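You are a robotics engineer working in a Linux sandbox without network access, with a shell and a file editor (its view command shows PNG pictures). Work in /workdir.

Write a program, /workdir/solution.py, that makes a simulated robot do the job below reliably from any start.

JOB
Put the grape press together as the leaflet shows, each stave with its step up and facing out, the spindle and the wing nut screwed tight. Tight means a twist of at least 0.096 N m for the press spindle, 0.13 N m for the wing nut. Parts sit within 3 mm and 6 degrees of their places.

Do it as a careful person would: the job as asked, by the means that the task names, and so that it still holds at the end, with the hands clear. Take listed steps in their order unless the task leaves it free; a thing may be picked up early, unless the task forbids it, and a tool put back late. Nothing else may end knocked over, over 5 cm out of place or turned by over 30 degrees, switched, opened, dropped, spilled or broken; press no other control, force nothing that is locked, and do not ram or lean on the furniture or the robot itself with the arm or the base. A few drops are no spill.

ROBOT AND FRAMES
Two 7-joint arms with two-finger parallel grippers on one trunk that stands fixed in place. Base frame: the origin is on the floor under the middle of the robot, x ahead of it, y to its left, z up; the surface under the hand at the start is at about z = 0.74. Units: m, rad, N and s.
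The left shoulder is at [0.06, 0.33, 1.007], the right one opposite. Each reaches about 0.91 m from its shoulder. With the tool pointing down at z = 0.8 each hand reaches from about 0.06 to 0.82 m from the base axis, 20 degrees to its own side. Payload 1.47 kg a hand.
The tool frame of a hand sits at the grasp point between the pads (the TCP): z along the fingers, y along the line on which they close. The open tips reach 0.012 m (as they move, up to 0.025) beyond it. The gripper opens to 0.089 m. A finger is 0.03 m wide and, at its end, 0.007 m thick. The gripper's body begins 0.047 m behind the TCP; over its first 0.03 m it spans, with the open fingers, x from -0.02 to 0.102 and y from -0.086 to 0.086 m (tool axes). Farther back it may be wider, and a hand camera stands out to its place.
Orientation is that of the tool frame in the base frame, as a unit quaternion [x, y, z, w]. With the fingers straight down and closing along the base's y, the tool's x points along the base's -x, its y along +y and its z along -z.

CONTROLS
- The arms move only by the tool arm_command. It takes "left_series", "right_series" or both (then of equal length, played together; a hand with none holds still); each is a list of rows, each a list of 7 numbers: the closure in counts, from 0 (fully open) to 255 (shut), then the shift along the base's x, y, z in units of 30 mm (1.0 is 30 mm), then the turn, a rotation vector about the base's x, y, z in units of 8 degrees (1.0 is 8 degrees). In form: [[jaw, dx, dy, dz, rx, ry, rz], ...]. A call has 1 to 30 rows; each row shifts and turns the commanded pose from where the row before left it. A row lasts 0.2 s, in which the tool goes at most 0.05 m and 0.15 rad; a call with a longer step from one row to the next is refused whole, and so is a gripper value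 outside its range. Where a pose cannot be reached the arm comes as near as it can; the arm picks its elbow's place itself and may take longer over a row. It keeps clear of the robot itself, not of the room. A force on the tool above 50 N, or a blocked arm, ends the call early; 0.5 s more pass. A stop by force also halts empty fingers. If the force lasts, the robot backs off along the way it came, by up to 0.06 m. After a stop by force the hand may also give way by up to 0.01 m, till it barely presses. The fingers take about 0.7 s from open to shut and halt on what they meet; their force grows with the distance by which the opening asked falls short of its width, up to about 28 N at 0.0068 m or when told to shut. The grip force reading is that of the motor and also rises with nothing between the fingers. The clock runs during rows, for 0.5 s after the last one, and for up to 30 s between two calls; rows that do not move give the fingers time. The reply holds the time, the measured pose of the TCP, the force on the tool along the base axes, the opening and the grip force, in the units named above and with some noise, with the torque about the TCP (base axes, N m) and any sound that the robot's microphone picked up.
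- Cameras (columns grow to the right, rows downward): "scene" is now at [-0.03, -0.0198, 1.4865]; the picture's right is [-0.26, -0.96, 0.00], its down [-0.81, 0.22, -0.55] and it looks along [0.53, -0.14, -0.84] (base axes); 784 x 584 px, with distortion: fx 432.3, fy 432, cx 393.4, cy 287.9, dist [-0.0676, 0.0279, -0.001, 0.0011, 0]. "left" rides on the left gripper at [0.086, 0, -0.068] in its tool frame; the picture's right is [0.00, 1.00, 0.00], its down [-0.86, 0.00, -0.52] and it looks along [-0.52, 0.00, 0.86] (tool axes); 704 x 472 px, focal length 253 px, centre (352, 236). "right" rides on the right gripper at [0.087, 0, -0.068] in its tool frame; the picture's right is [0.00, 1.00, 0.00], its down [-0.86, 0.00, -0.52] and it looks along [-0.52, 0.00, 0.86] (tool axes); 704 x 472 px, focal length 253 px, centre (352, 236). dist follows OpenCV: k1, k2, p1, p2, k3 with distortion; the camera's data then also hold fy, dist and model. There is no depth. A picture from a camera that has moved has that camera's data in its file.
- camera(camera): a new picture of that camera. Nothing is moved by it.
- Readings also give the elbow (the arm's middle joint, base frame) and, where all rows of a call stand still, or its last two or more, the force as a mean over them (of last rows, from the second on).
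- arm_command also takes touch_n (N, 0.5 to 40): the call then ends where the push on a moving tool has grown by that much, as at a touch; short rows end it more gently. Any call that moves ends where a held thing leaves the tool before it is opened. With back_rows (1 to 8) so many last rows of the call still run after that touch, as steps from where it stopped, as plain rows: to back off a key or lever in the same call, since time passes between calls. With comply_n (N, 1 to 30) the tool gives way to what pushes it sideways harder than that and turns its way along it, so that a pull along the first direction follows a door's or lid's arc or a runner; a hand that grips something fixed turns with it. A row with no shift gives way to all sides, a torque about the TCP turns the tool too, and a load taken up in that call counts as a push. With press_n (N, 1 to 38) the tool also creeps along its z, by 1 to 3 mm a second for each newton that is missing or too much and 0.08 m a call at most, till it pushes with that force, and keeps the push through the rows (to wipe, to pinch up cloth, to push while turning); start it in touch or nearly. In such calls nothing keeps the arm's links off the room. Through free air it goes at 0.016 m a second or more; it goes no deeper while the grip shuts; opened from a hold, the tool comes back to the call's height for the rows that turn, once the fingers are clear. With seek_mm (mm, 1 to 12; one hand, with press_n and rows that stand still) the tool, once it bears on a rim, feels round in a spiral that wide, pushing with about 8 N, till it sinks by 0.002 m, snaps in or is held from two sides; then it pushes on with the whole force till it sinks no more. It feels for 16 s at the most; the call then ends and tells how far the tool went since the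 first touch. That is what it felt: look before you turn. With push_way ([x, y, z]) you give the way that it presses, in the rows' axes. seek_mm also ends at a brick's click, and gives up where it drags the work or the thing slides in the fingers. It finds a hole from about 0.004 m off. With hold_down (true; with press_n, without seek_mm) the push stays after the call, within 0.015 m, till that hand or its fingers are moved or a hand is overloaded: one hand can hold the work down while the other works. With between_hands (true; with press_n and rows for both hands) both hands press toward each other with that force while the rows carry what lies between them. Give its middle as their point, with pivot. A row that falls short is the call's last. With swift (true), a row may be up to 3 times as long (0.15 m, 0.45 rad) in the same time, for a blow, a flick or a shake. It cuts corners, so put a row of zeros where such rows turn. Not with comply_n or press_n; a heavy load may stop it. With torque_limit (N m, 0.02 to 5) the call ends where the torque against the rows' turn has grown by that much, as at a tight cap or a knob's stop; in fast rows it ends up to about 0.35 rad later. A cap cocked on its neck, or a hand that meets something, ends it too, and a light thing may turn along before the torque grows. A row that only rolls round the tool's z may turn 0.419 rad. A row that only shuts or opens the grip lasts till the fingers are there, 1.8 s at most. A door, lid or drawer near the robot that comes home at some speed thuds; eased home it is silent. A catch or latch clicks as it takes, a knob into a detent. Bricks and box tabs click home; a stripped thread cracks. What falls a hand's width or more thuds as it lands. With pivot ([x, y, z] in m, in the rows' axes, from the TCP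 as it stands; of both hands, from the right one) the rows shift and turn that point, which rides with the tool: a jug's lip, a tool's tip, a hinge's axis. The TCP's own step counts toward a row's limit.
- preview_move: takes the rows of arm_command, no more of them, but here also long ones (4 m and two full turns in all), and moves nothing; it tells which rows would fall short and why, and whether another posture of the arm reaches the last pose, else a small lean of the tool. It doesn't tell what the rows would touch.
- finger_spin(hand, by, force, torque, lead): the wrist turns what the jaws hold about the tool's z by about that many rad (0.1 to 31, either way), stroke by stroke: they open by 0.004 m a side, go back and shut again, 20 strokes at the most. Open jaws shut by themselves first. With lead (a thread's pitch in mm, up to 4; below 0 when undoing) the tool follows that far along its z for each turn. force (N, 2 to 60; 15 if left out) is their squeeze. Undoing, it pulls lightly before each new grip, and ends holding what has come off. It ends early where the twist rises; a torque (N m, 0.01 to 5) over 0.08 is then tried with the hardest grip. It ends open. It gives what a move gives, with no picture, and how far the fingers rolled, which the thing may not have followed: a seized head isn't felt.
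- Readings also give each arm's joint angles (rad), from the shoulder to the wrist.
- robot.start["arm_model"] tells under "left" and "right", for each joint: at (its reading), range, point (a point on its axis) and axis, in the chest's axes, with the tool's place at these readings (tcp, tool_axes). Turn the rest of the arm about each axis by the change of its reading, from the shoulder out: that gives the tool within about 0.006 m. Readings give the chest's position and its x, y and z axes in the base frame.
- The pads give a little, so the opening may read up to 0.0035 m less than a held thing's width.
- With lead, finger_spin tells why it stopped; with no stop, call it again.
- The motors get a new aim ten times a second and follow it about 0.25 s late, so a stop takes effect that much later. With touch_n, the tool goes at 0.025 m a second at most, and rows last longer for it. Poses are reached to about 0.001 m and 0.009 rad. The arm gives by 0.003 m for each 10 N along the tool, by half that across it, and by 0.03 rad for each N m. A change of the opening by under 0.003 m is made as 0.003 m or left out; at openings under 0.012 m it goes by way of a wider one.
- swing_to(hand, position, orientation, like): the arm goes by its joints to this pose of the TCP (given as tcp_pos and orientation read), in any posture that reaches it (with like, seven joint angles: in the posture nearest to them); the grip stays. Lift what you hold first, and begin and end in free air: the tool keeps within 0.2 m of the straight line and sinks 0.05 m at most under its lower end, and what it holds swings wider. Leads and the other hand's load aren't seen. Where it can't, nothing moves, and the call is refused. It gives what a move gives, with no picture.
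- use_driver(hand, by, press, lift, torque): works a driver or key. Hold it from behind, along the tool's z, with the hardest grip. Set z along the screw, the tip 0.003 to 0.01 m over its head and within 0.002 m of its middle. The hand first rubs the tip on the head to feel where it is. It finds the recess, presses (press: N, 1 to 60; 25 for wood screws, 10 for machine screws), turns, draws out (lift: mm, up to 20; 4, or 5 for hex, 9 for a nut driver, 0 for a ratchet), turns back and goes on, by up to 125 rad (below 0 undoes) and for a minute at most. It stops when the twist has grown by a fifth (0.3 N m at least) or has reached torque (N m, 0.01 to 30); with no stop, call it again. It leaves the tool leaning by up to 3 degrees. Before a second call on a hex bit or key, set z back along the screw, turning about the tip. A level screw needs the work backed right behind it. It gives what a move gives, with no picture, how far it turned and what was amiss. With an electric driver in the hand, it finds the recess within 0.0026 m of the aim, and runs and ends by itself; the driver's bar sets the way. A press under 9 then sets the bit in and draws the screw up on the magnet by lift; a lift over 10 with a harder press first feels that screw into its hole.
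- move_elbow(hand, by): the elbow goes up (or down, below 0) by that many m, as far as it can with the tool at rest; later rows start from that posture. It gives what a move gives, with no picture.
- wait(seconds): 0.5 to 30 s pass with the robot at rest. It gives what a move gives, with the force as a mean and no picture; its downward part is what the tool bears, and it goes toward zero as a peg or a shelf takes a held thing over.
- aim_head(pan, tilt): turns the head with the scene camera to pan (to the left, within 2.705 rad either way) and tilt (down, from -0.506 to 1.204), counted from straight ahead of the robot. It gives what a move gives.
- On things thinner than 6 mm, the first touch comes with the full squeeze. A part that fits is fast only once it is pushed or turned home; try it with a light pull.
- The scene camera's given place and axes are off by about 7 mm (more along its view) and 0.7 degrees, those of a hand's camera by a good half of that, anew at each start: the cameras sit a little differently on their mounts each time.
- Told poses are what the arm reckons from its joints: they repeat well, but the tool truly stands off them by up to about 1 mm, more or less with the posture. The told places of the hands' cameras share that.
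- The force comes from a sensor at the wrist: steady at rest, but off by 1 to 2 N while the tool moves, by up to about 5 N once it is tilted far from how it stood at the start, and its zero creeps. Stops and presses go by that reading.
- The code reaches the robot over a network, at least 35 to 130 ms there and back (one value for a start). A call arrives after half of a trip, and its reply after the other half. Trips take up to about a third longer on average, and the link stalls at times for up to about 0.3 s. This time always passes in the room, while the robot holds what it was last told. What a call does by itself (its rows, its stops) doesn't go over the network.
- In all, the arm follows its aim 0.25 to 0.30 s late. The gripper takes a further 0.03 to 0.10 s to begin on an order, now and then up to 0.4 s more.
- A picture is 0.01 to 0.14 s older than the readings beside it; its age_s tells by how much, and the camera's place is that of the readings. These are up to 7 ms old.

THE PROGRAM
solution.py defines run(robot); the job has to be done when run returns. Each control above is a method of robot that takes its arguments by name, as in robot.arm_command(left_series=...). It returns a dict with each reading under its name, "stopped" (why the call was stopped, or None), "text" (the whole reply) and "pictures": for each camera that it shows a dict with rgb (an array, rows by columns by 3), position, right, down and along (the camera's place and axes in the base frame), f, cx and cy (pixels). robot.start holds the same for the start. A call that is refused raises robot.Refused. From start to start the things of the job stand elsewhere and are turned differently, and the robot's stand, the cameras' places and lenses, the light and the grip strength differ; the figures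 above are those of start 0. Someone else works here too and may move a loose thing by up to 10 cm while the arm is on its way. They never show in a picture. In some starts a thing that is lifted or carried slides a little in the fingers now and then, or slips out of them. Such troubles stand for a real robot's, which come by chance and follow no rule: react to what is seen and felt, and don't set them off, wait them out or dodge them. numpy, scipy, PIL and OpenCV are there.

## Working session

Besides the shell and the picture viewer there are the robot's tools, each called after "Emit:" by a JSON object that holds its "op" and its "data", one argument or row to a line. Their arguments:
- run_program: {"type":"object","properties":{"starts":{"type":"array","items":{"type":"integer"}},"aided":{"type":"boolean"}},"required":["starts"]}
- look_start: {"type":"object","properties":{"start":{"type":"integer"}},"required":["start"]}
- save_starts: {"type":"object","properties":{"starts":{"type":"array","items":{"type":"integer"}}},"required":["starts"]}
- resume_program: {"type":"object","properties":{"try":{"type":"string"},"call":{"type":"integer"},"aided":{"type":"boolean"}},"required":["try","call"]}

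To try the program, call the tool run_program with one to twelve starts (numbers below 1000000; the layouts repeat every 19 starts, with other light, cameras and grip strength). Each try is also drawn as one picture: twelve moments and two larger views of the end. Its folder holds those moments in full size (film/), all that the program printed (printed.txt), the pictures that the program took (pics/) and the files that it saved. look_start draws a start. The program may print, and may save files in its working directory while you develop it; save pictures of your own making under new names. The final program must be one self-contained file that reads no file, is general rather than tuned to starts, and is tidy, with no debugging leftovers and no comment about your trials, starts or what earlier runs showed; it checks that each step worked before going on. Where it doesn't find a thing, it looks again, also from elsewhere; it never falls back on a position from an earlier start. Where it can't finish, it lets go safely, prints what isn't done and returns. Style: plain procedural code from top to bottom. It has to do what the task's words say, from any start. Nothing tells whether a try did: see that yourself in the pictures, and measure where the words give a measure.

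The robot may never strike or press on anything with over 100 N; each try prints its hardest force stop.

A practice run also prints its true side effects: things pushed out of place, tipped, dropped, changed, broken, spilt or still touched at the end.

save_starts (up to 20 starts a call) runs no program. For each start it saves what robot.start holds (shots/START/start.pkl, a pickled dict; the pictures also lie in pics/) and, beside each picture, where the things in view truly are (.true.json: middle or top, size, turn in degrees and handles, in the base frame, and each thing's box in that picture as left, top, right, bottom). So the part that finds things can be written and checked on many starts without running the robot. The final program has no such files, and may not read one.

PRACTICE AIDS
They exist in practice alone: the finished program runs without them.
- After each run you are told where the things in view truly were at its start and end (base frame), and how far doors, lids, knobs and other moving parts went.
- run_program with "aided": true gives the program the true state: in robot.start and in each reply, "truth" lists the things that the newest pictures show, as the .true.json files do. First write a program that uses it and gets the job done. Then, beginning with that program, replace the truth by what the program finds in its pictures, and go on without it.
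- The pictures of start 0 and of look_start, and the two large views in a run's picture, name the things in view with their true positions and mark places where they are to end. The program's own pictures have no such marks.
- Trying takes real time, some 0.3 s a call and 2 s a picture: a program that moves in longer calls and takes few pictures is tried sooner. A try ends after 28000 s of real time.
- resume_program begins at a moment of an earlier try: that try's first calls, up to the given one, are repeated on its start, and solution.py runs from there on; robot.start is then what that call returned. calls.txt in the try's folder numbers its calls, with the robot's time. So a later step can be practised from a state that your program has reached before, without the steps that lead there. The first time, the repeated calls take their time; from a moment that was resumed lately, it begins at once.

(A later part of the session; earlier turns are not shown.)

View /workdir/pics/m0.png

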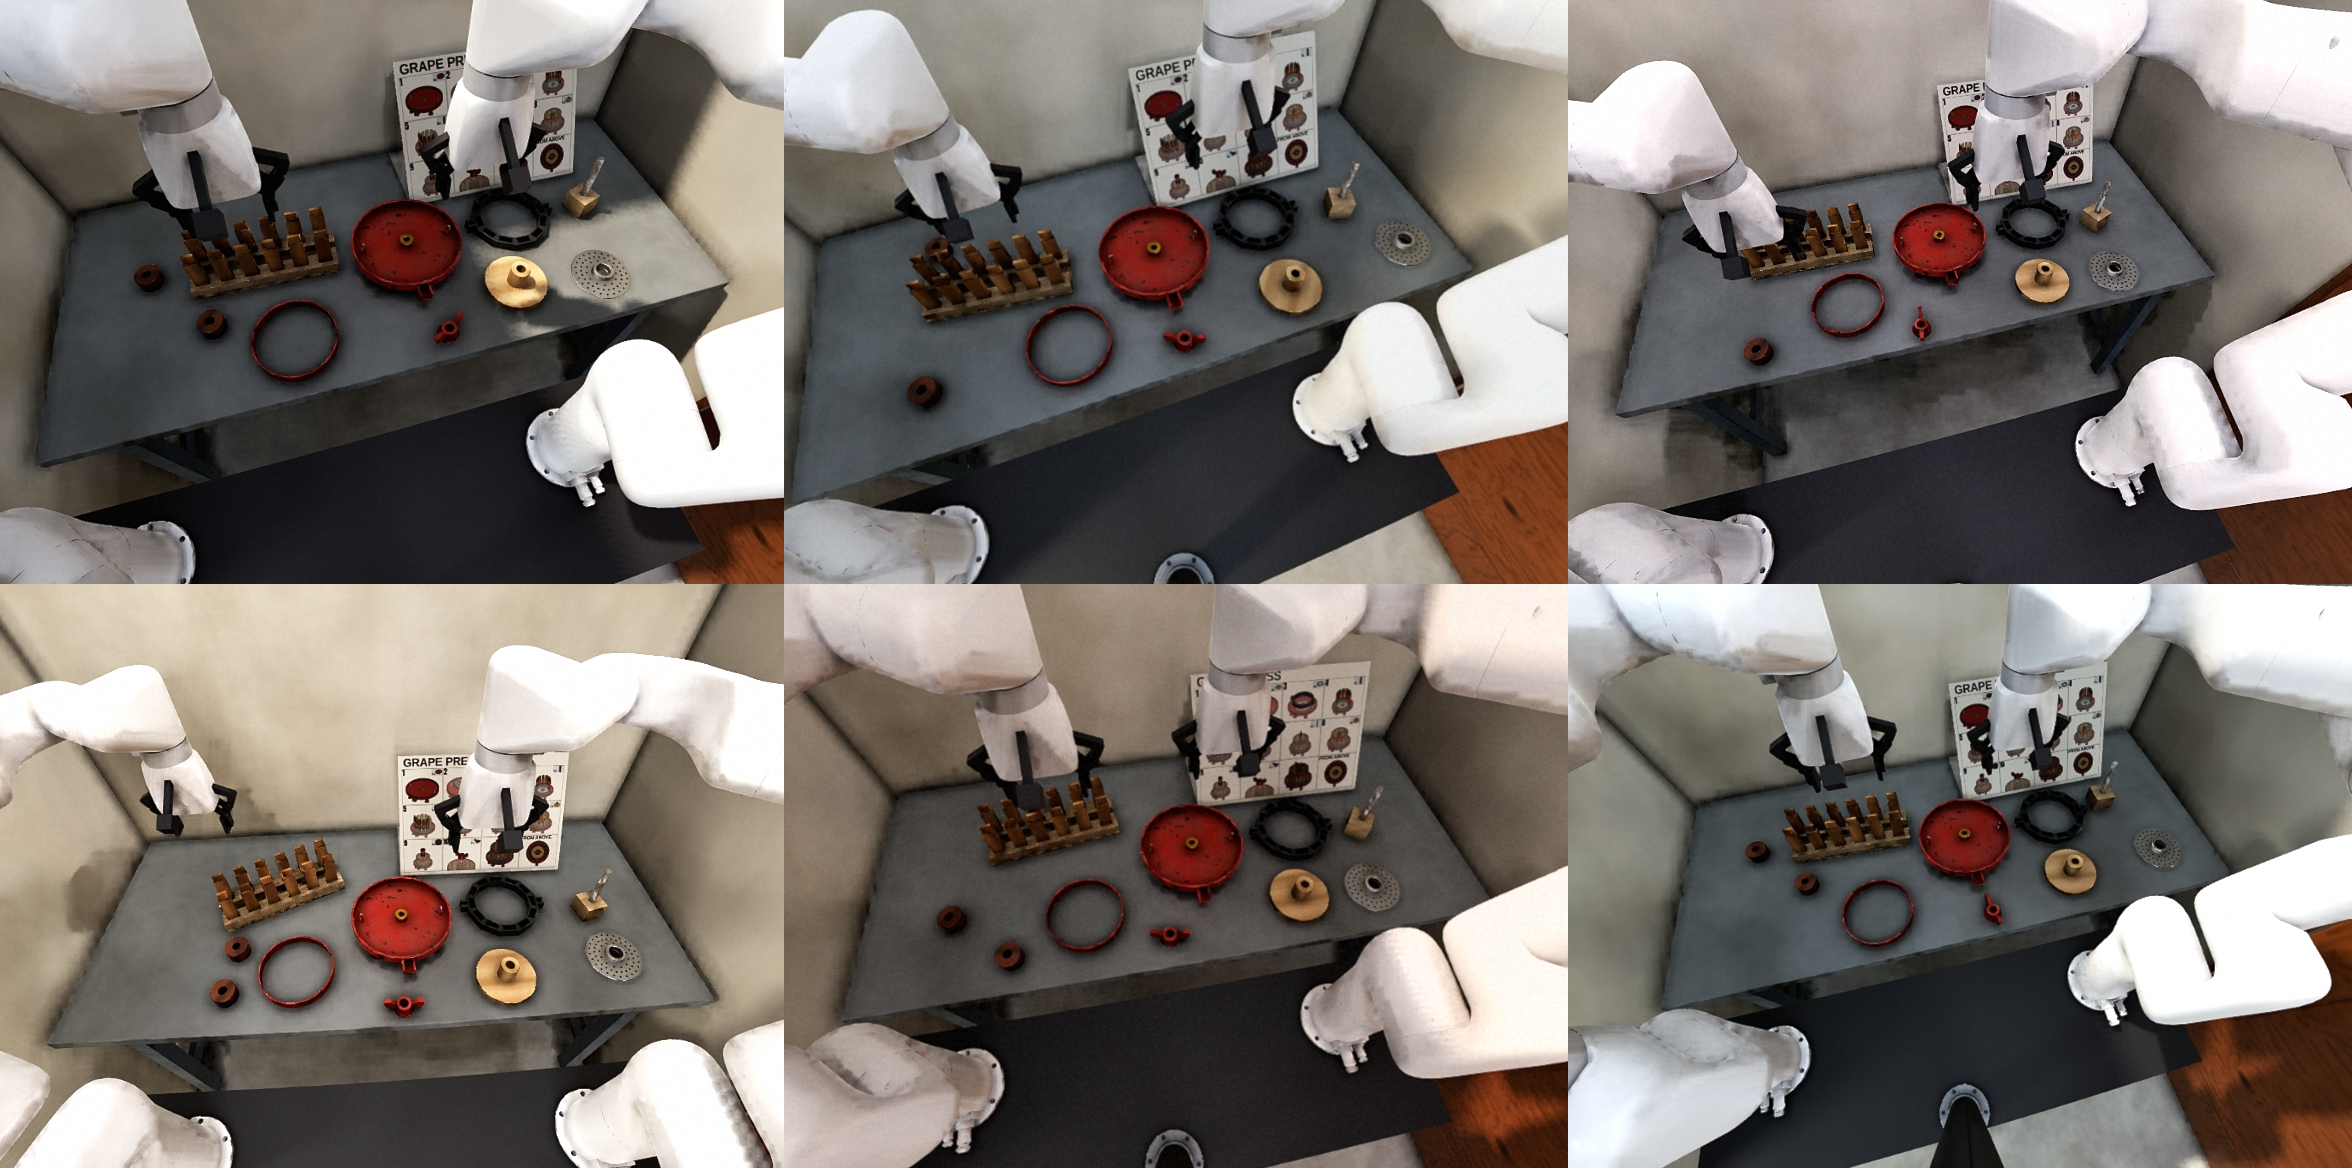

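```bash
cd /workdir; cat > solution.py <<'E'
import numpy as np, time
from scipy.spatial.transform import Rotation as Rot
from PIL import Image

def run(robot):
    S={'r':robot.start}
    def pose(h):
        r=S['r']; return np.array(r[h+'_tcp_pos']),Rot.from_quat(r[h+'_orientation'])
    def down(yaw=0,pitch=0):
        return Rot.from_euler('z',yaw,degrees=True)*Rot.from_euler('y',-pitch,degrees=True)*Rot.from_quat([0,1,0,0])
    def move(h,p,R,jaw=0):
        p0,R0=pose(h); d=np.array(p)-p0; w=(R*R0.inv()).as_rotvec()
        n=int(max(np.linalg.norm(d)/0.04,np.linalg.norm(w)/0.13))+1
        row=[jaw]+list(d/n/0.03)+list(np.degrees(w)/n/8)
        t=time.time()
        r=robot.arm_command(**{h+'_series':[row]*n}); S['r']=r
        print(h,p,r['stopped'],r[h+'_tcp_pos'],list(r['pictures']),time.time()-t)
        return r
    def cam(h,name):
        r=robot.camera(camera=h); print(name,list(r.keys())); 
        return r
    def look(h,c,R,name):
        p=np.array(c)-R.apply([0.086,0,-0.068])
        move(h,p,R); cam(h,name)
    r=move('left',[0.35,0.35,1.08],down())
    print(r['text'])
    look('right',[0.47,-0.33,1.02],down(0,35),'leaf')
    look('right',[0.54,-0.27,1.03],down(0,35),'leaf')
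    look('right',[0.54,-0.40,1.03],down(0,35),'leaf')
    look('right',[0.53,-0.40,0.96],down(0,35),'leaf')
    look('right',[0.53,-0.27,0.96],down(0,35),'leaf')
    move('right',[0.35,-0.5,1.1],down())
    r=cam('scene','s'); print(r['text'])
E
```

```text
(no output)
```

Emit:
{"op": "run_program", "data": {
  "starts": [0],
  "aided": true
}}

```text
start 0: the program ran to its end; ended at 12 s after 13 calls; force stops 0; side effects: none; picture: runs/002_start0/film.png
truly, at the start (base frame, m): press base middle [0.499, -0.19, 0.774], turned -90.0 degrees; drain disc middle [0.357, -0.57, 0.748], turned 14.0 degrees; pocket hoop middle [0.545, -0.44, 0.751], turned -90.0 degrees; oak stave middle [0.539, 0.227, 0.798], turned -92.0 degrees; oak stave middle [0.538, 0.177, 0.798], turned -92.0 degrees; oak stave middle [0.536, 0.127, 0.798], turned -92.0 degrees; oak stave middle [0.534, 0.077, 0.798], turned -92.0 degrees; oak stave middle [0.532, 0.027, 0.798], turned -92.0 degrees; oak stave middle [0.53, -0.023, 0.798], turned -92.0 degrees; oak stave middle [0.599, 0.225, 0.798], turned -92.0 degrees; oak stave middle [0.598, 0.175, 0.798], turned -92.0 degrees; oak stave middle [0.596, 0.125, 0.798], turned -92.0 degrees; oak stave middle [0.594, 0.075, 0.798], turned -92.0 degrees; oak stave middle [0.592, 0.025, 0.798], turned -92.0 degrees; oak stave middle [0.59, -0.025, 0.798], turned -92.0 degrees; top hoop middle [0.373, 0.066, 0.75], turned -82.0 degrees
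truly, at the end (base frame, m): press base middle [0.499, -0.19, 0.774], turned -90.0 degrees; drain disc middle [0.357, -0.57, 0.748], turned 14.0 degrees; pocket hoop middle [0.545, -0.44, 0.751], turned -90.0 degrees; oak stave middle [0.539, 0.227, 0.798], turned -92.0 degrees; oak stave middle [0.538, 0.177, 0.798], turned -92.0 degrees; oak stave middle [0.536, 0.127, 0.798], turned -92.0 degrees; oak stave middle [0.534, 0.077, 0.798], turned -92.0 degrees; oak stave middle [0.532, 0.027, 0.798], turned -92.0 degrees; oak stave middle [0.53, -0.023, 0.798], turned -92.0 degrees; oak stave middle [0.599, 0.225, 0.798], turned -92.0 degrees; oak stave middle [0.598, 0.175, 0.798], turned -92.0 degrees; oak stave middle [0.596, 0.125, 0.798], turned -92.0 degrees; oak stave middle [0.594, 0.075, 0.798], turned -92.0 degrees; oak stave middle [0.592, 0.025, 0.798], turned -92.0 degrees; oak stave middle [0.59, -0.025, 0.798], turned -92.0 degrees; top hoop middle [0.373, 0.066, 0.75], turned -82.0 degrees
left [0.35, 0.35, 1.08] stopped in row 7 (left hand): the arm was blocked; the commanded pose is now the measured one [0.3519, 0.3367, 1.0795] [] 1.6455943584442139
time: 2.2
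left_tcp_pos: [0.3519, 0.3367, 1.0795]
left_orientation: [-0.001, 1.0, 0.0, 0.001]
left_wrist_force: [0.1, 0.2, -0.1]
left_ft_torque: [-0.02, 0.0, 0.0]
left_grip_width: 0.0888
left_grasp_force: 0.0
left_joint angles: [0.541, -0.702, -0.377, 2.271, -0.241, 1.536, -2.885]
left_elbow: [-0.0598, 0.4248, 1.262]
right_tcp_pos: [0.3894, -0.2504, 1.0483]
right_orientation: [0.0, 1.0, -0.001, 0.0]
right_wrist_force: [0.0, 0.2, -0.1]
right_ft_torque: [-0.03, -0.01, 0.0]
right_grip_width: 0.0888
right_grasp_force: 0.1
right_joint angles: [1.293, -0.738, -0.754, 2.232, -0.482, 1.504, -2.421]
right_elbow: [0.048, -0.5019, 1.25]
left joints allow a turn about the tool's z of: [1.396, -6.283]
the left forearm leant on something, up to 24 N
chest position: [0.0001, -0.0001, 1.007]
chest axes: [[1.0, 0.0001, 0.0], [-0.0001, 1.0, 0.0001], [0.0, -0.0001, 1.0]]
head pan, tilt: [-0.267, 0.991]
stops so far: 1
stopped in row 7 (left hand): the arm was blocked; the commanded pose is now the measured one
right [ 0.57945027 -0.33        1.01362523] None [0.5795, -0.3307, 1.0134] [] 1.3473424911499023
leaf ['stopped', 'text', 'taken', 'truth', 'pictures']
right [ 0.64945027 -0.27        1.02362523] None [0.6498, -0.27, 1.0248] [] 0.8539774417877197
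leaf ['stopped', 'text', 'taken', 'truth', 'pictures']
right [ 0.64945027 -0.4         1.02362523] None [0.6486, -0.3995, 1.0228] [] 0.9860637187957764
leaf ['stopped', 'text', 'taken', 'truth', 'pictures']
right [ 0.63945027 -0.4         0.95362523] None [0.6396, -0.4007, 0.953] [] 0.7326877117156982
leaf ['stopped', 'text', 'taken', 'truth', 'pictures']
right [ 0.63945027 -0.27        0.95362523] None [0.6397, -0.2697, 0.9538] [] 0.9941091537475586
leaf ['stopped', 'text', 'taken', 'truth', 'pictures']
right [0.35, -0.5, 1.1] None [0.3495, -0.4999, 1.1002] [] 1.834923267364502
s ['stopped', 'text', 'taken', 'truth', 'pictures']
taken
```

```bash
cd /workdir; ls -R runs/002_start0; cat runs/002_start0/calls.txt | cut -c1-200
```

```text
runs/002_start0:
calls.txt
film
film.png
pics
printed.txt
solution.py

runs/002_start0/film:
00_0s.png
01_0s.png
02_5s.png
03_5s.png
04_5s.png
05_12s.png
06_12s.png
07_12s.png
08_12s.png
09_12s.png
10_12s.png
11_12s.png

runs/002_start0/pics:
000_left.json
000_left.png
000_right.json
000_right.png
000_scene.json
000_scene.png
003_right.json
003_right.png
006_right.json
006_right.png
008_right.json
008_right.png
010_right.json
010_right.png
012_right.json
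012_right.png
015_scene.json
015_scene.png
1 2.2 s arm_command
2 4.0 s arm_command
3 4.0 s camera
4 5.2 s arm_command
5 5.3 s camera
6 6.7 s arm_command
7 6.8 s camera
8 7.7 s arm_command
9 7.8 s camera
10 9.2 s arm_command
11 9.2 s camera
12 12.0 s arm_command
13 12.1 s camera
```

View /workdir/runs/002_start0/film.png

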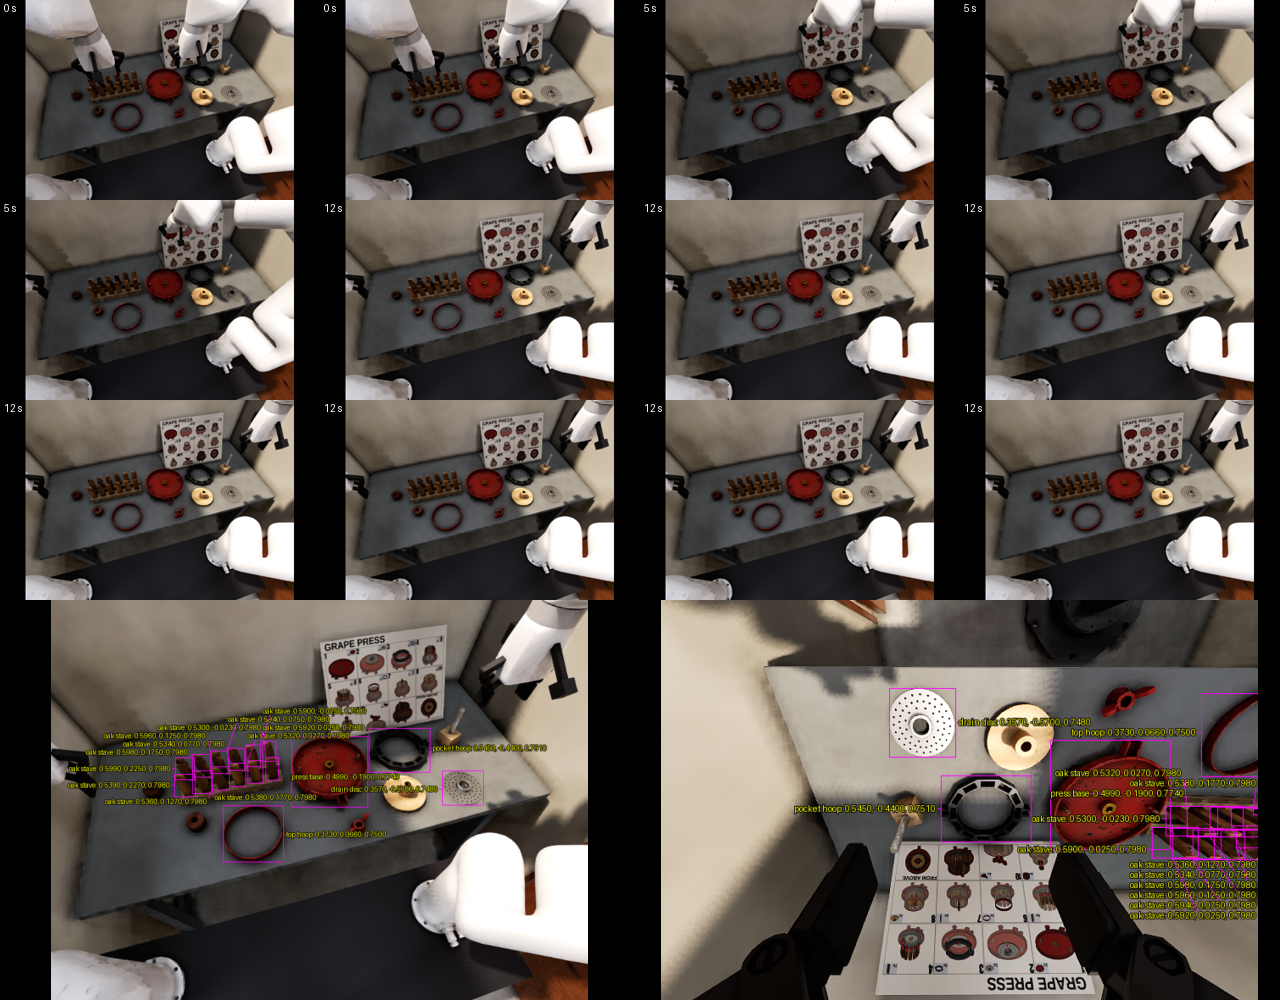

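```bash
cd /workdir; python3 - <<'E'
from PIL import Image
ims=[Image.open(f'runs/002_start0/pics/{n:03d}_right.png').rotate(180) for n in (6,8,10,12)]
W=Image.new('RGB',(704*2,472*2))
for i,im in enumerate(ims): W.paste(im,((i%2)*704,(i//2)*472))
W=W.resize((2112,1416),Image.LANCZOS)
W.save('pics/leaf.png')
E
```

```text
(no output)
```

View /workdir/pics/leaf.png

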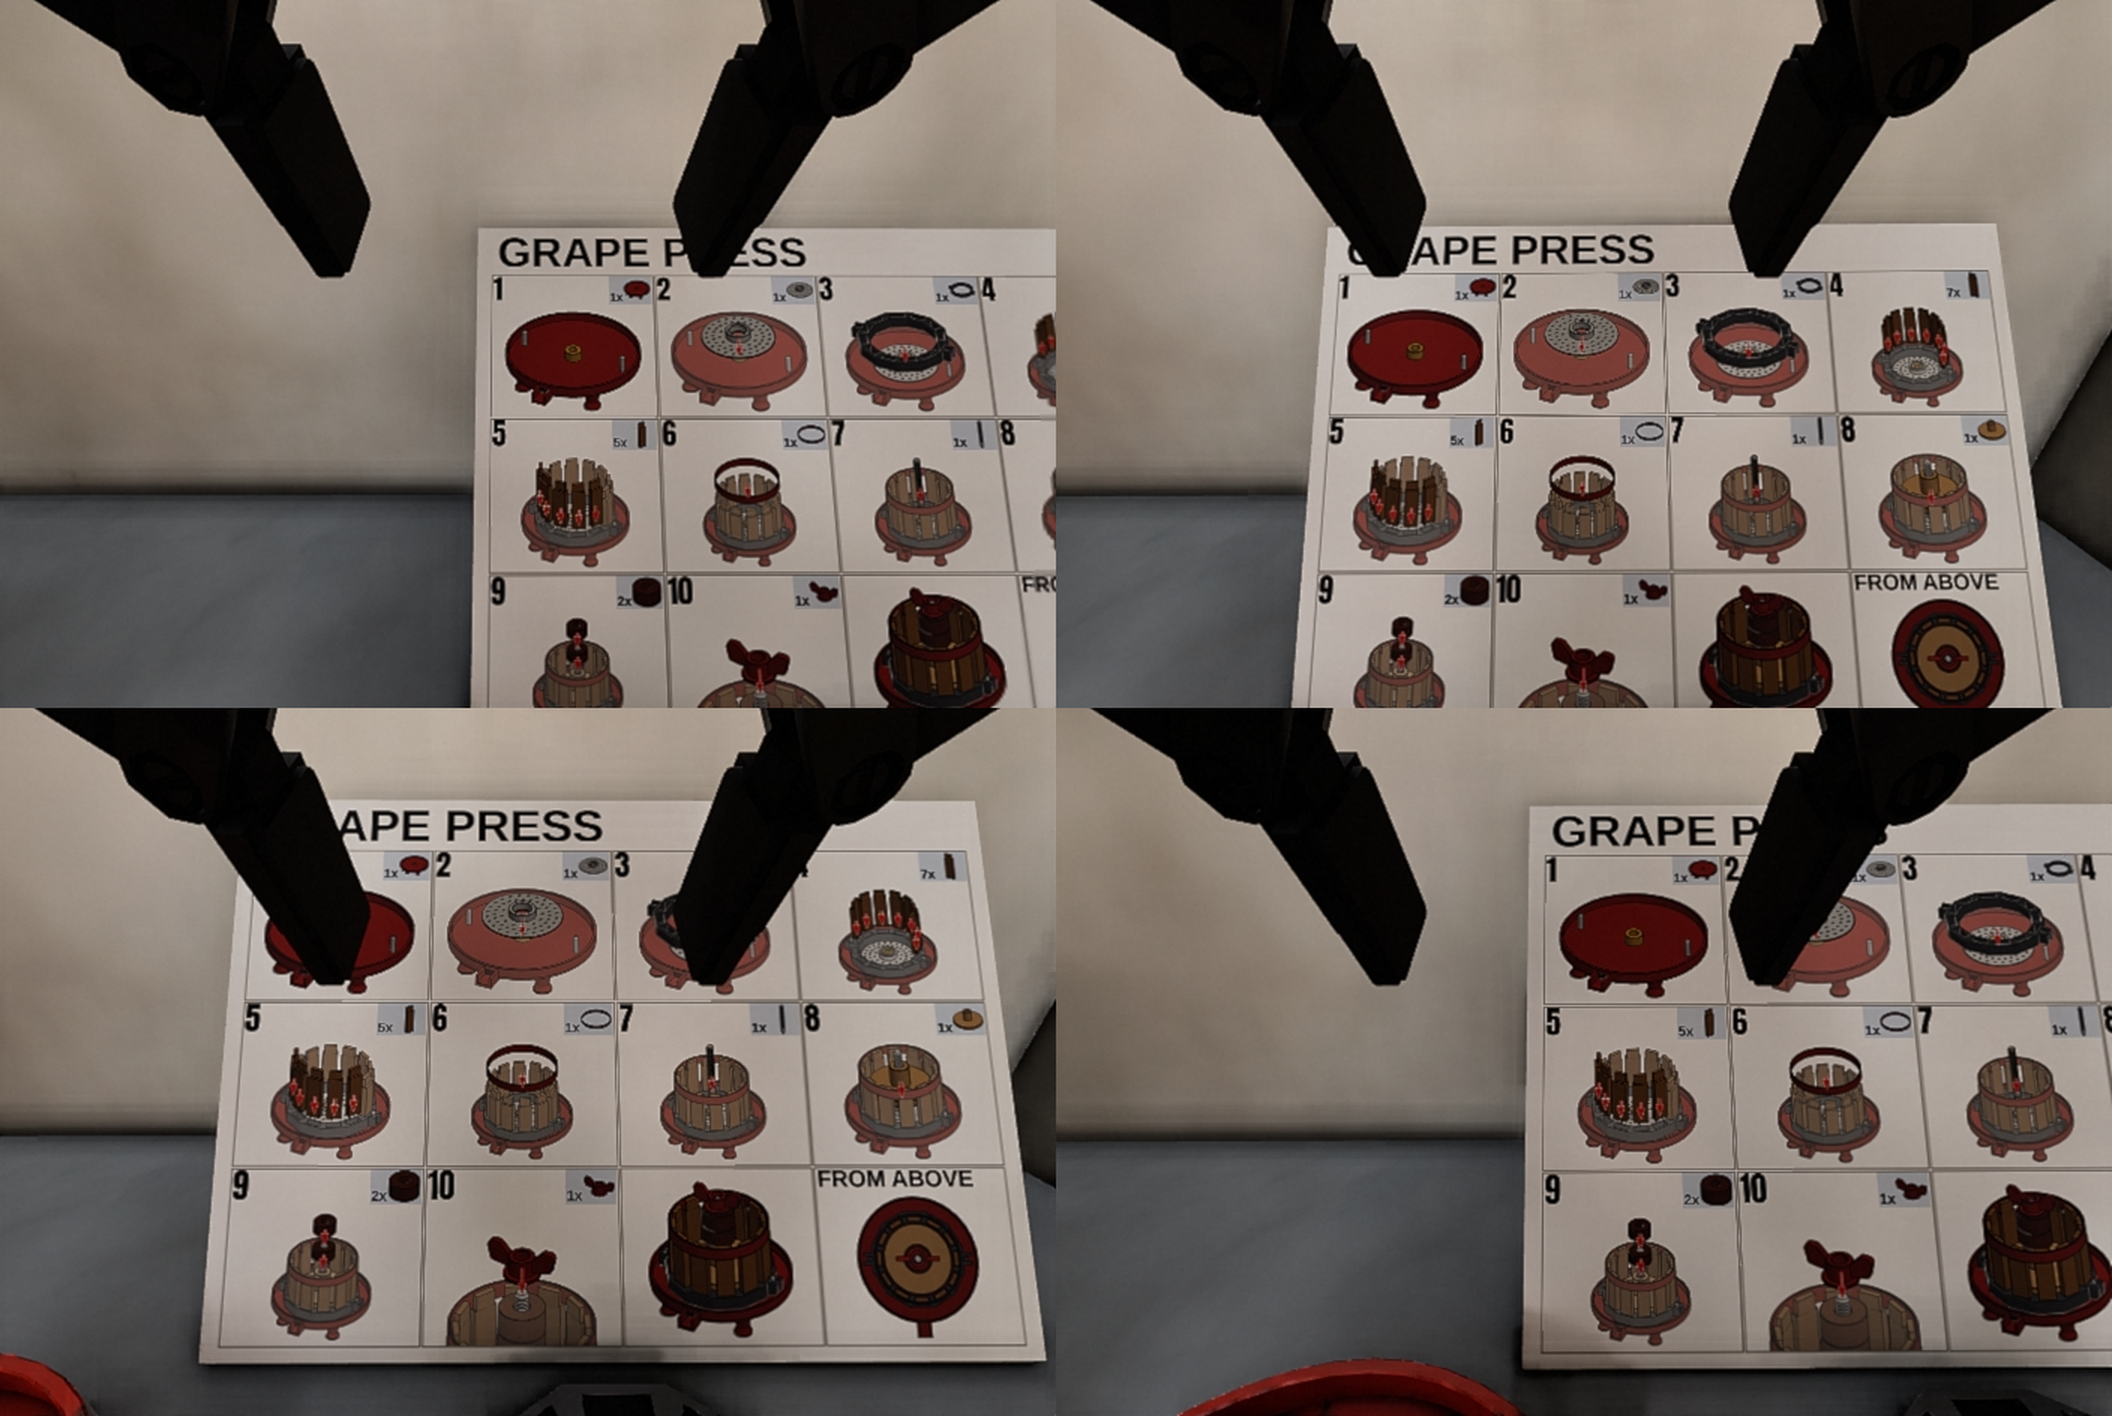

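```bash
cd /workdir; mkdir -p dev; cat > dev/cam.py <<'E'
import numpy as np, cv2, json
from PIL import Image
def load(path):
    c=json.load(open(path+'.json'))
    for k in ('position','right','down','along'): c[k]=np.array(c[k])
    c['rgb']=np.array(Image.open(path+'.png').convert('RGB'))
    return c
def KD(c):
    K=np.array([[c['f'],0,c['cx']],[0,c.get('fy',c['f']),c['cy']],[0,0,1.]]); D=np.array(c.get('dist',[0,0,0,0,0.]),float)
    return K,D
def rays(c,uv):
    K,D=KD(c); n=cv2.undistortPoints(np.array(uv,float).reshape(-1,1,2),K,D).reshape(-1,2)
    return n[:,:1]*c['right']+n[:,1:]*c['down']+c['along']
def back(c,uv,z):
    d=rays(c,uv); return c['position']+d*((z-c['position'][2])/d[:,2])[:,None]
def proj(c,P):
    K,D=KD(c); P=np.array(P,float).reshape(-1,3)-c['position']
    q=np.c_[P@c['right'],P@c['down'],P@c['along']]
    return cv2.projectPoints(q,np.zeros(3),np.zeros(3),K,D)[0].reshape(-1,2)
def ortho(c,z,x0,x1,y0,y1,res):
    xs=np.arange(x1,x0,-res); ys=np.arange(y1,y0,-res)
    X,Y=np.meshgrid(xs,ys,indexing='ij')
    uv=proj(c,np.c_[X.ravel(),Y.ravel(),np.full(X.size,z)]).astype(np.float32).reshape(*X.shape,2)
    return cv2.remap(c['rgb'],uv[...,0],uv[...,1],cv2.INTER_CUBIC)
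E
python3 - <<'E'
import sys; sys.path.insert(0,'dev')
from cam import *
c=load('shots/0/pics/000_scene')
print(back(c,[(75,218),(38,466),(728,284),(597,120)],0.74))
ims=[]
for s in range(19):
    c=load(f'shots/{s}/pics/000_scene')
    im=ortho(c,0.74,0.1,0.95,-0.95,0.85,0.004)
    for y in np.arange(-0.8,0.9,0.2): cv2.line(im,(int((0.85-y)/0.004),0),(int((0.85-y)/0.004),8),(0,255,0),1 if abs(y)>0.01 else 3)
    cv2.putText(im,str(s),(5,25),0,0.7,(255,255,0),2)
    ims.append(im)
ims.append(ims[0]*0)
Image.fromarray(np.vstack([np.hstack(ims[i:i+4]) for i in range(0,20,4)])).save('pics/orth.png')
import pickle
for s in range(19):
    d=pickle.load(open(f'shots/{s}/start.pkl','rb'))
    print(s,d['left_tcp_pos'],d['left_orientation'],d['left_joint angles'],d['right_tcp_pos'],d['right_joint angles'],d['head pan, tilt'],[ (round(p['f'],1),p['cx'],p['cy'],p.get('dist') is not None,p['rgb'].shape[:2]) for p in d['pictures'].values()])
E
```

```text
[[ 0.83488704  0.53438221  0.74      ]
 [ 0.25325789  0.52222879  0.74      ]
 [ 0.26153673 -0.84111672  0.74      ]
 [ 0.83899299 -0.85731458  0.74      ]]
0 [0.383, 0.0809, 1.0814] [0.0, 1.0, 0.0, 0.001] [0.737, -0.241, -0.068, 1.963, -0.017, 1.415, -2.47] [0.3893, -0.2507, 1.0483] [1.293, -0.738, -0.754, 2.232, -0.482, 1.504, -2.419] [-0.267, 0.991] [(432.3, 393.4, 287.9, True, (584, 784)), (252.8, 352.0, 236.0, False, (472, 704)), (252.8, 352.0, 236.0, False, (472, 704))]
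1 [0.4457, 0.1259, 1.0094] [-0.001, 1.0, 0.0, 0.0] [0.737, -0.14, -0.236, 2.066, -0.035, 1.211, -2.625] [0.3938, -0.2433, 1.0712] [1.321, -0.703, -0.745, 2.15, -0.454, 1.55, -2.424] [-0.326, 1.038] [(418.2, 393.4, 287.9, True, (584, 784)), (252.8, 352.0, 236.0, False, (472, 704)), (252.8, 352.0, 236.0, False, (472, 704))]
2 [0.4302, 0.1732, 1.0248] [-0.002, 1.0, -0.001, 0.0] [0.682, -0.265, -0.251, 2.142, -0.068, 1.258, -2.677] [0.4136, -0.2088, 1.0763] [1.386, -0.571, -0.789, 2.065, -0.396, 1.504, -2.431] [-0.251, 0.946] [(387.6, 393.4, 287.9, True, (584, 784)), (252.8, 352.0, 236.0, False, (472, 704)), (252.8, 352.0, 236.0, False, (472, 704))]
3 [0.5591, 0.3369, 1.0254] [-0.001, 1.0, 0.0, 0.0] [1.892, -0.805, -1.407, 1.733, -0.791, 1.574, -2.59] [0.431, -0.1695, 1.0708] [1.471, -0.435, -0.859, 1.997, -0.328, 1.445, -2.436] [-0.07, 0.84] [(383.7, 393.4, 287.9, True, (584, 784)), (252.8, 352.0, 236.0, False, (472, 704)), (252.8, 352.0, 236.0, False, (472, 704))]
4 [0.3808, 0.0911, 1.0852] [0.0, 1.0, 0.0, 0.0] [0.668, -0.265, -0.024, 1.976, -0.007, 1.429, -2.496] [0.4279, -0.1775, 1.0445] [1.461, -0.473, -0.871, 2.087, -0.365, 1.384, -2.421] [-0.178, 1.014] [(392.7, 393.4, 287.9, True, (584, 784)), (252.8, 352.0, 236.0, False, (472, 704)), (252.8, 352.0, 236.0, False, (472, 704))]
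5 [0.3862, 0.0635, 1.109] [-0.001, 1.0, -0.002, 0.0] [0.648, -0.187, 0.033, 1.834, 0.009, 1.492, -2.463] [0.4089, -0.2165, 1.0552] [1.37, -0.611, -0.796, 2.143, -0.426, 1.464, -2.421] [-0.253, 1.023] [(349.5, 393.4, 287.9, True, (584, 784)), (252.8, 352.0, 236.0, False, (472, 704)), (252.8, 352.0, 236.0, False, (472, 704))]
6 [0.4599, 0.2714, 1.0093] [0.0, 1.0, 0.001, 0.0] [1.445, -0.6, -1.054, 2.143, -0.529, 1.358, -2.543] [0.3689, -0.1316, 1.1072] [1.016, -0.396, -0.346, 2.002, -0.131, 1.513, -2.44] [-0.059, 0.967] [(310.7, 393.4, 287.9, True, (584, 784)), (252.8, 352.0, 236.0, False, (472, 704)), (252.8, 352.0, 236.0, False, (472, 704))]
7 [0.2746, 0.5304, 1.11] [0.001, 1.0, 0.0, 0.0] [-0.813, -0.609, 0.042, 2.173, 0.024, 1.578, 2.361] [0.4395, -0.145, 1.0447] [1.456, -0.321, -0.871, 2.018, -0.25, 1.342, -2.473] [-0.155, 0.873] [(432.0, 393.4, 287.9, True, (584, 784)), (252.8, 352.0, 236.0, False, (472, 704)), (252.8, 352.0, 236.0, False, (472, 704))]
8 [0.2464, 0.5566, 1.0321] [0.0, 1.0, 0.001, -0.003] [-0.73, -0.646, -0.113, 2.417, -0.073, 1.37, 2.337] [0.446, -0.1228, 1.0341] [0.799, -0.145, -0.286, 1.998, -0.044, 1.281, -2.615] [-0.126, 1.018] [(347.6, 393.4, 287.9, True, (584, 784)), (252.8, 352.0, 236.0, False, (472, 704)), (252.8, 352.0, 236.0, False, (472, 704))]
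9 [0.4085, 0.2169, 1.0994] [-0.002, 1.0, 0.0, 0.0] [1.489, -0.648, -0.815, 2.004, -0.454, 1.611, -2.372] [0.4953, -0.0862, 1.1137] [0.154, 0.093, 0.384, 1.517, -0.037, 1.538, -2.604] [-0.176, 1.047] [(333.3, 393.4, 287.9, True, (584, 784)), (252.8, 352.0, 236.0, False, (472, 704)), (252.8, 352.0, 236.0, False, (472, 704))]
10 [0.4573, 0.3197, 1.0367] [0.0, 1.0, 0.001, 0.0] [1.232, -0.559, -0.958, 2.1, -0.457, 1.407, -2.709] [0.4409, -0.1406, 1.0454] [1.456, -0.302, -0.869, 2.005, -0.237, 1.34, -2.478] [-0.099, 0.949] [(311.4, 393.4, 287.9, True, (584, 784)), (252.8, 352.0, 236.0, False, (472, 704)), (252.8, 352.0, 236.0, False, (472, 704))]
11 [0.2485, 0.5545, 1.0613] [-0.001, 1.0, -0.002, -0.001] [-0.73, -0.639, -0.103, 2.33, -0.059, 1.452, 2.339] [0.3692, -0.1302, 1.1119] [1.011, -0.387, -0.34, 1.983, -0.127, 1.525, -2.443] [-0.031, 0.981] [(337.2, 393.4, 287.9, True, (584, 784)), (252.8, 352.0, 236.0, False, (472, 704)), (252.8, 352.0, 236.0, False, (472, 704))]
12 [0.4072, 0.2189, 1.0867] [0.0, 1.0, 0.001, -0.001] [1.243, -0.539, -0.693, 2.059, -0.337, 1.518, -2.501] [0.377, -0.1089, 1.0846] [0.934, -0.325, -0.267, 2.021, -0.091, 1.435, -2.454] [-0.091, 0.915] [(313.0, 393.4, 287.9, True, (584, 784)), (252.8, 352.0, 236.0, False, (472, 704)), (252.8, 352.0, 236.0, False, (472, 704))]
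13 [0.4212, 0.1918, 1.0687] [-0.001, 1.0, 0.002, -0.002] [0.674, -0.321, -0.258, 2.063, -0.084, 1.395, -2.698] [0.41, -0.2153, 1.0894] [1.374, -0.583, -0.768, 2.037, -0.393, 1.548, -2.436] [-0.098, 1.009] [(378.7, 393.4, 287.9, True, (584, 784)), (252.8, 352.0, 236.0, False, (472, 704)), (252.8, 352.0, 236.0, False, (472, 704))]
14 [0.408, 0.2179, 1.0463] [0.0, 1.0, 0.0, 0.0] [0.653, -0.403, -0.281, 2.19, -0.112, 1.342, -2.724] [0.4413, -0.1394, 1.0551] [1.456, -0.298, -0.866, 1.976, -0.23, 1.367, -2.48] [-0.026, 1.038] [(315.7, 393.4, 287.9, True, (584, 784)), (252.8, 352.0, 236.0, False, (472, 704)), (252.8, 352.0, 236.0, False, (472, 704))]
15 [0.4326, 0.1644, 1.011] [0.0, 1.0, 0.0, 0.0] [0.686, -0.239, -0.244, 2.157, -0.061, 1.218, -2.672] [0.3589, -0.1568, 1.1034] [1.129, -0.501, -0.443, 2.068, -0.209, 1.536, -2.4] [-0.278, 1.014] [(339.6, 393.4, 287.9, True, (584, 784)), (252.8, 352.0, 236.0, False, (472, 704)), (252.8, 352.0, 236.0, False, (472, 704))]
16 [0.2578, 0.5471, 1.0853] [0.0, 1.0, 0.0, 0.001] [-0.77, -0.627, -0.042, 2.257, -0.024, 1.51, 2.339] [0.4356, -0.1581, 1.0488] [1.499, -0.401, -0.897, 2.033, -0.316, 1.374, -2.435] [-0.084, 0.915] [(413.9, 393.4, 287.9, True, (584, 784)), (252.8, 352.0, 236.0, False, (472, 704)), (252.8, 352.0, 236.0, False, (472, 704))]
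17 [0.4449, 0.2943, 1.011] [0.0, 1.0, 0.001, -0.001] [1.134, -0.51, -0.867, 2.206, -0.396, 1.306, -2.698] [0.4475, -0.1189, 1.0589] [0.696, -0.133, -0.185, 1.92, -0.024, 1.353, -2.621] [-0.052, 1.002] [(363.9, 393.4, 287.9, True, (584, 784)), (252.8, 352.0, 236.0, False, (472, 704)), (252.8, 352.0, 236.0, False, (472, 704))]
18 [0.2596, 0.5456, 1.1086] [0.001, 1.0, -0.001, -0.001] [-0.675, -0.611, -0.098, 2.176, -0.058, 1.576, 2.384] [0.4478, -0.1175, 1.0367] [0.648, -0.126, -0.138, 1.977, -0.017, 1.29, -2.625] [-0.199, 0.923] [(341.2, 393.4, 287.9, True, (584, 784)), (252.8, 352.0, 236.0, False, (472, 704)), (252.8, 352.0, 236.0, False, (472, 704))]
```

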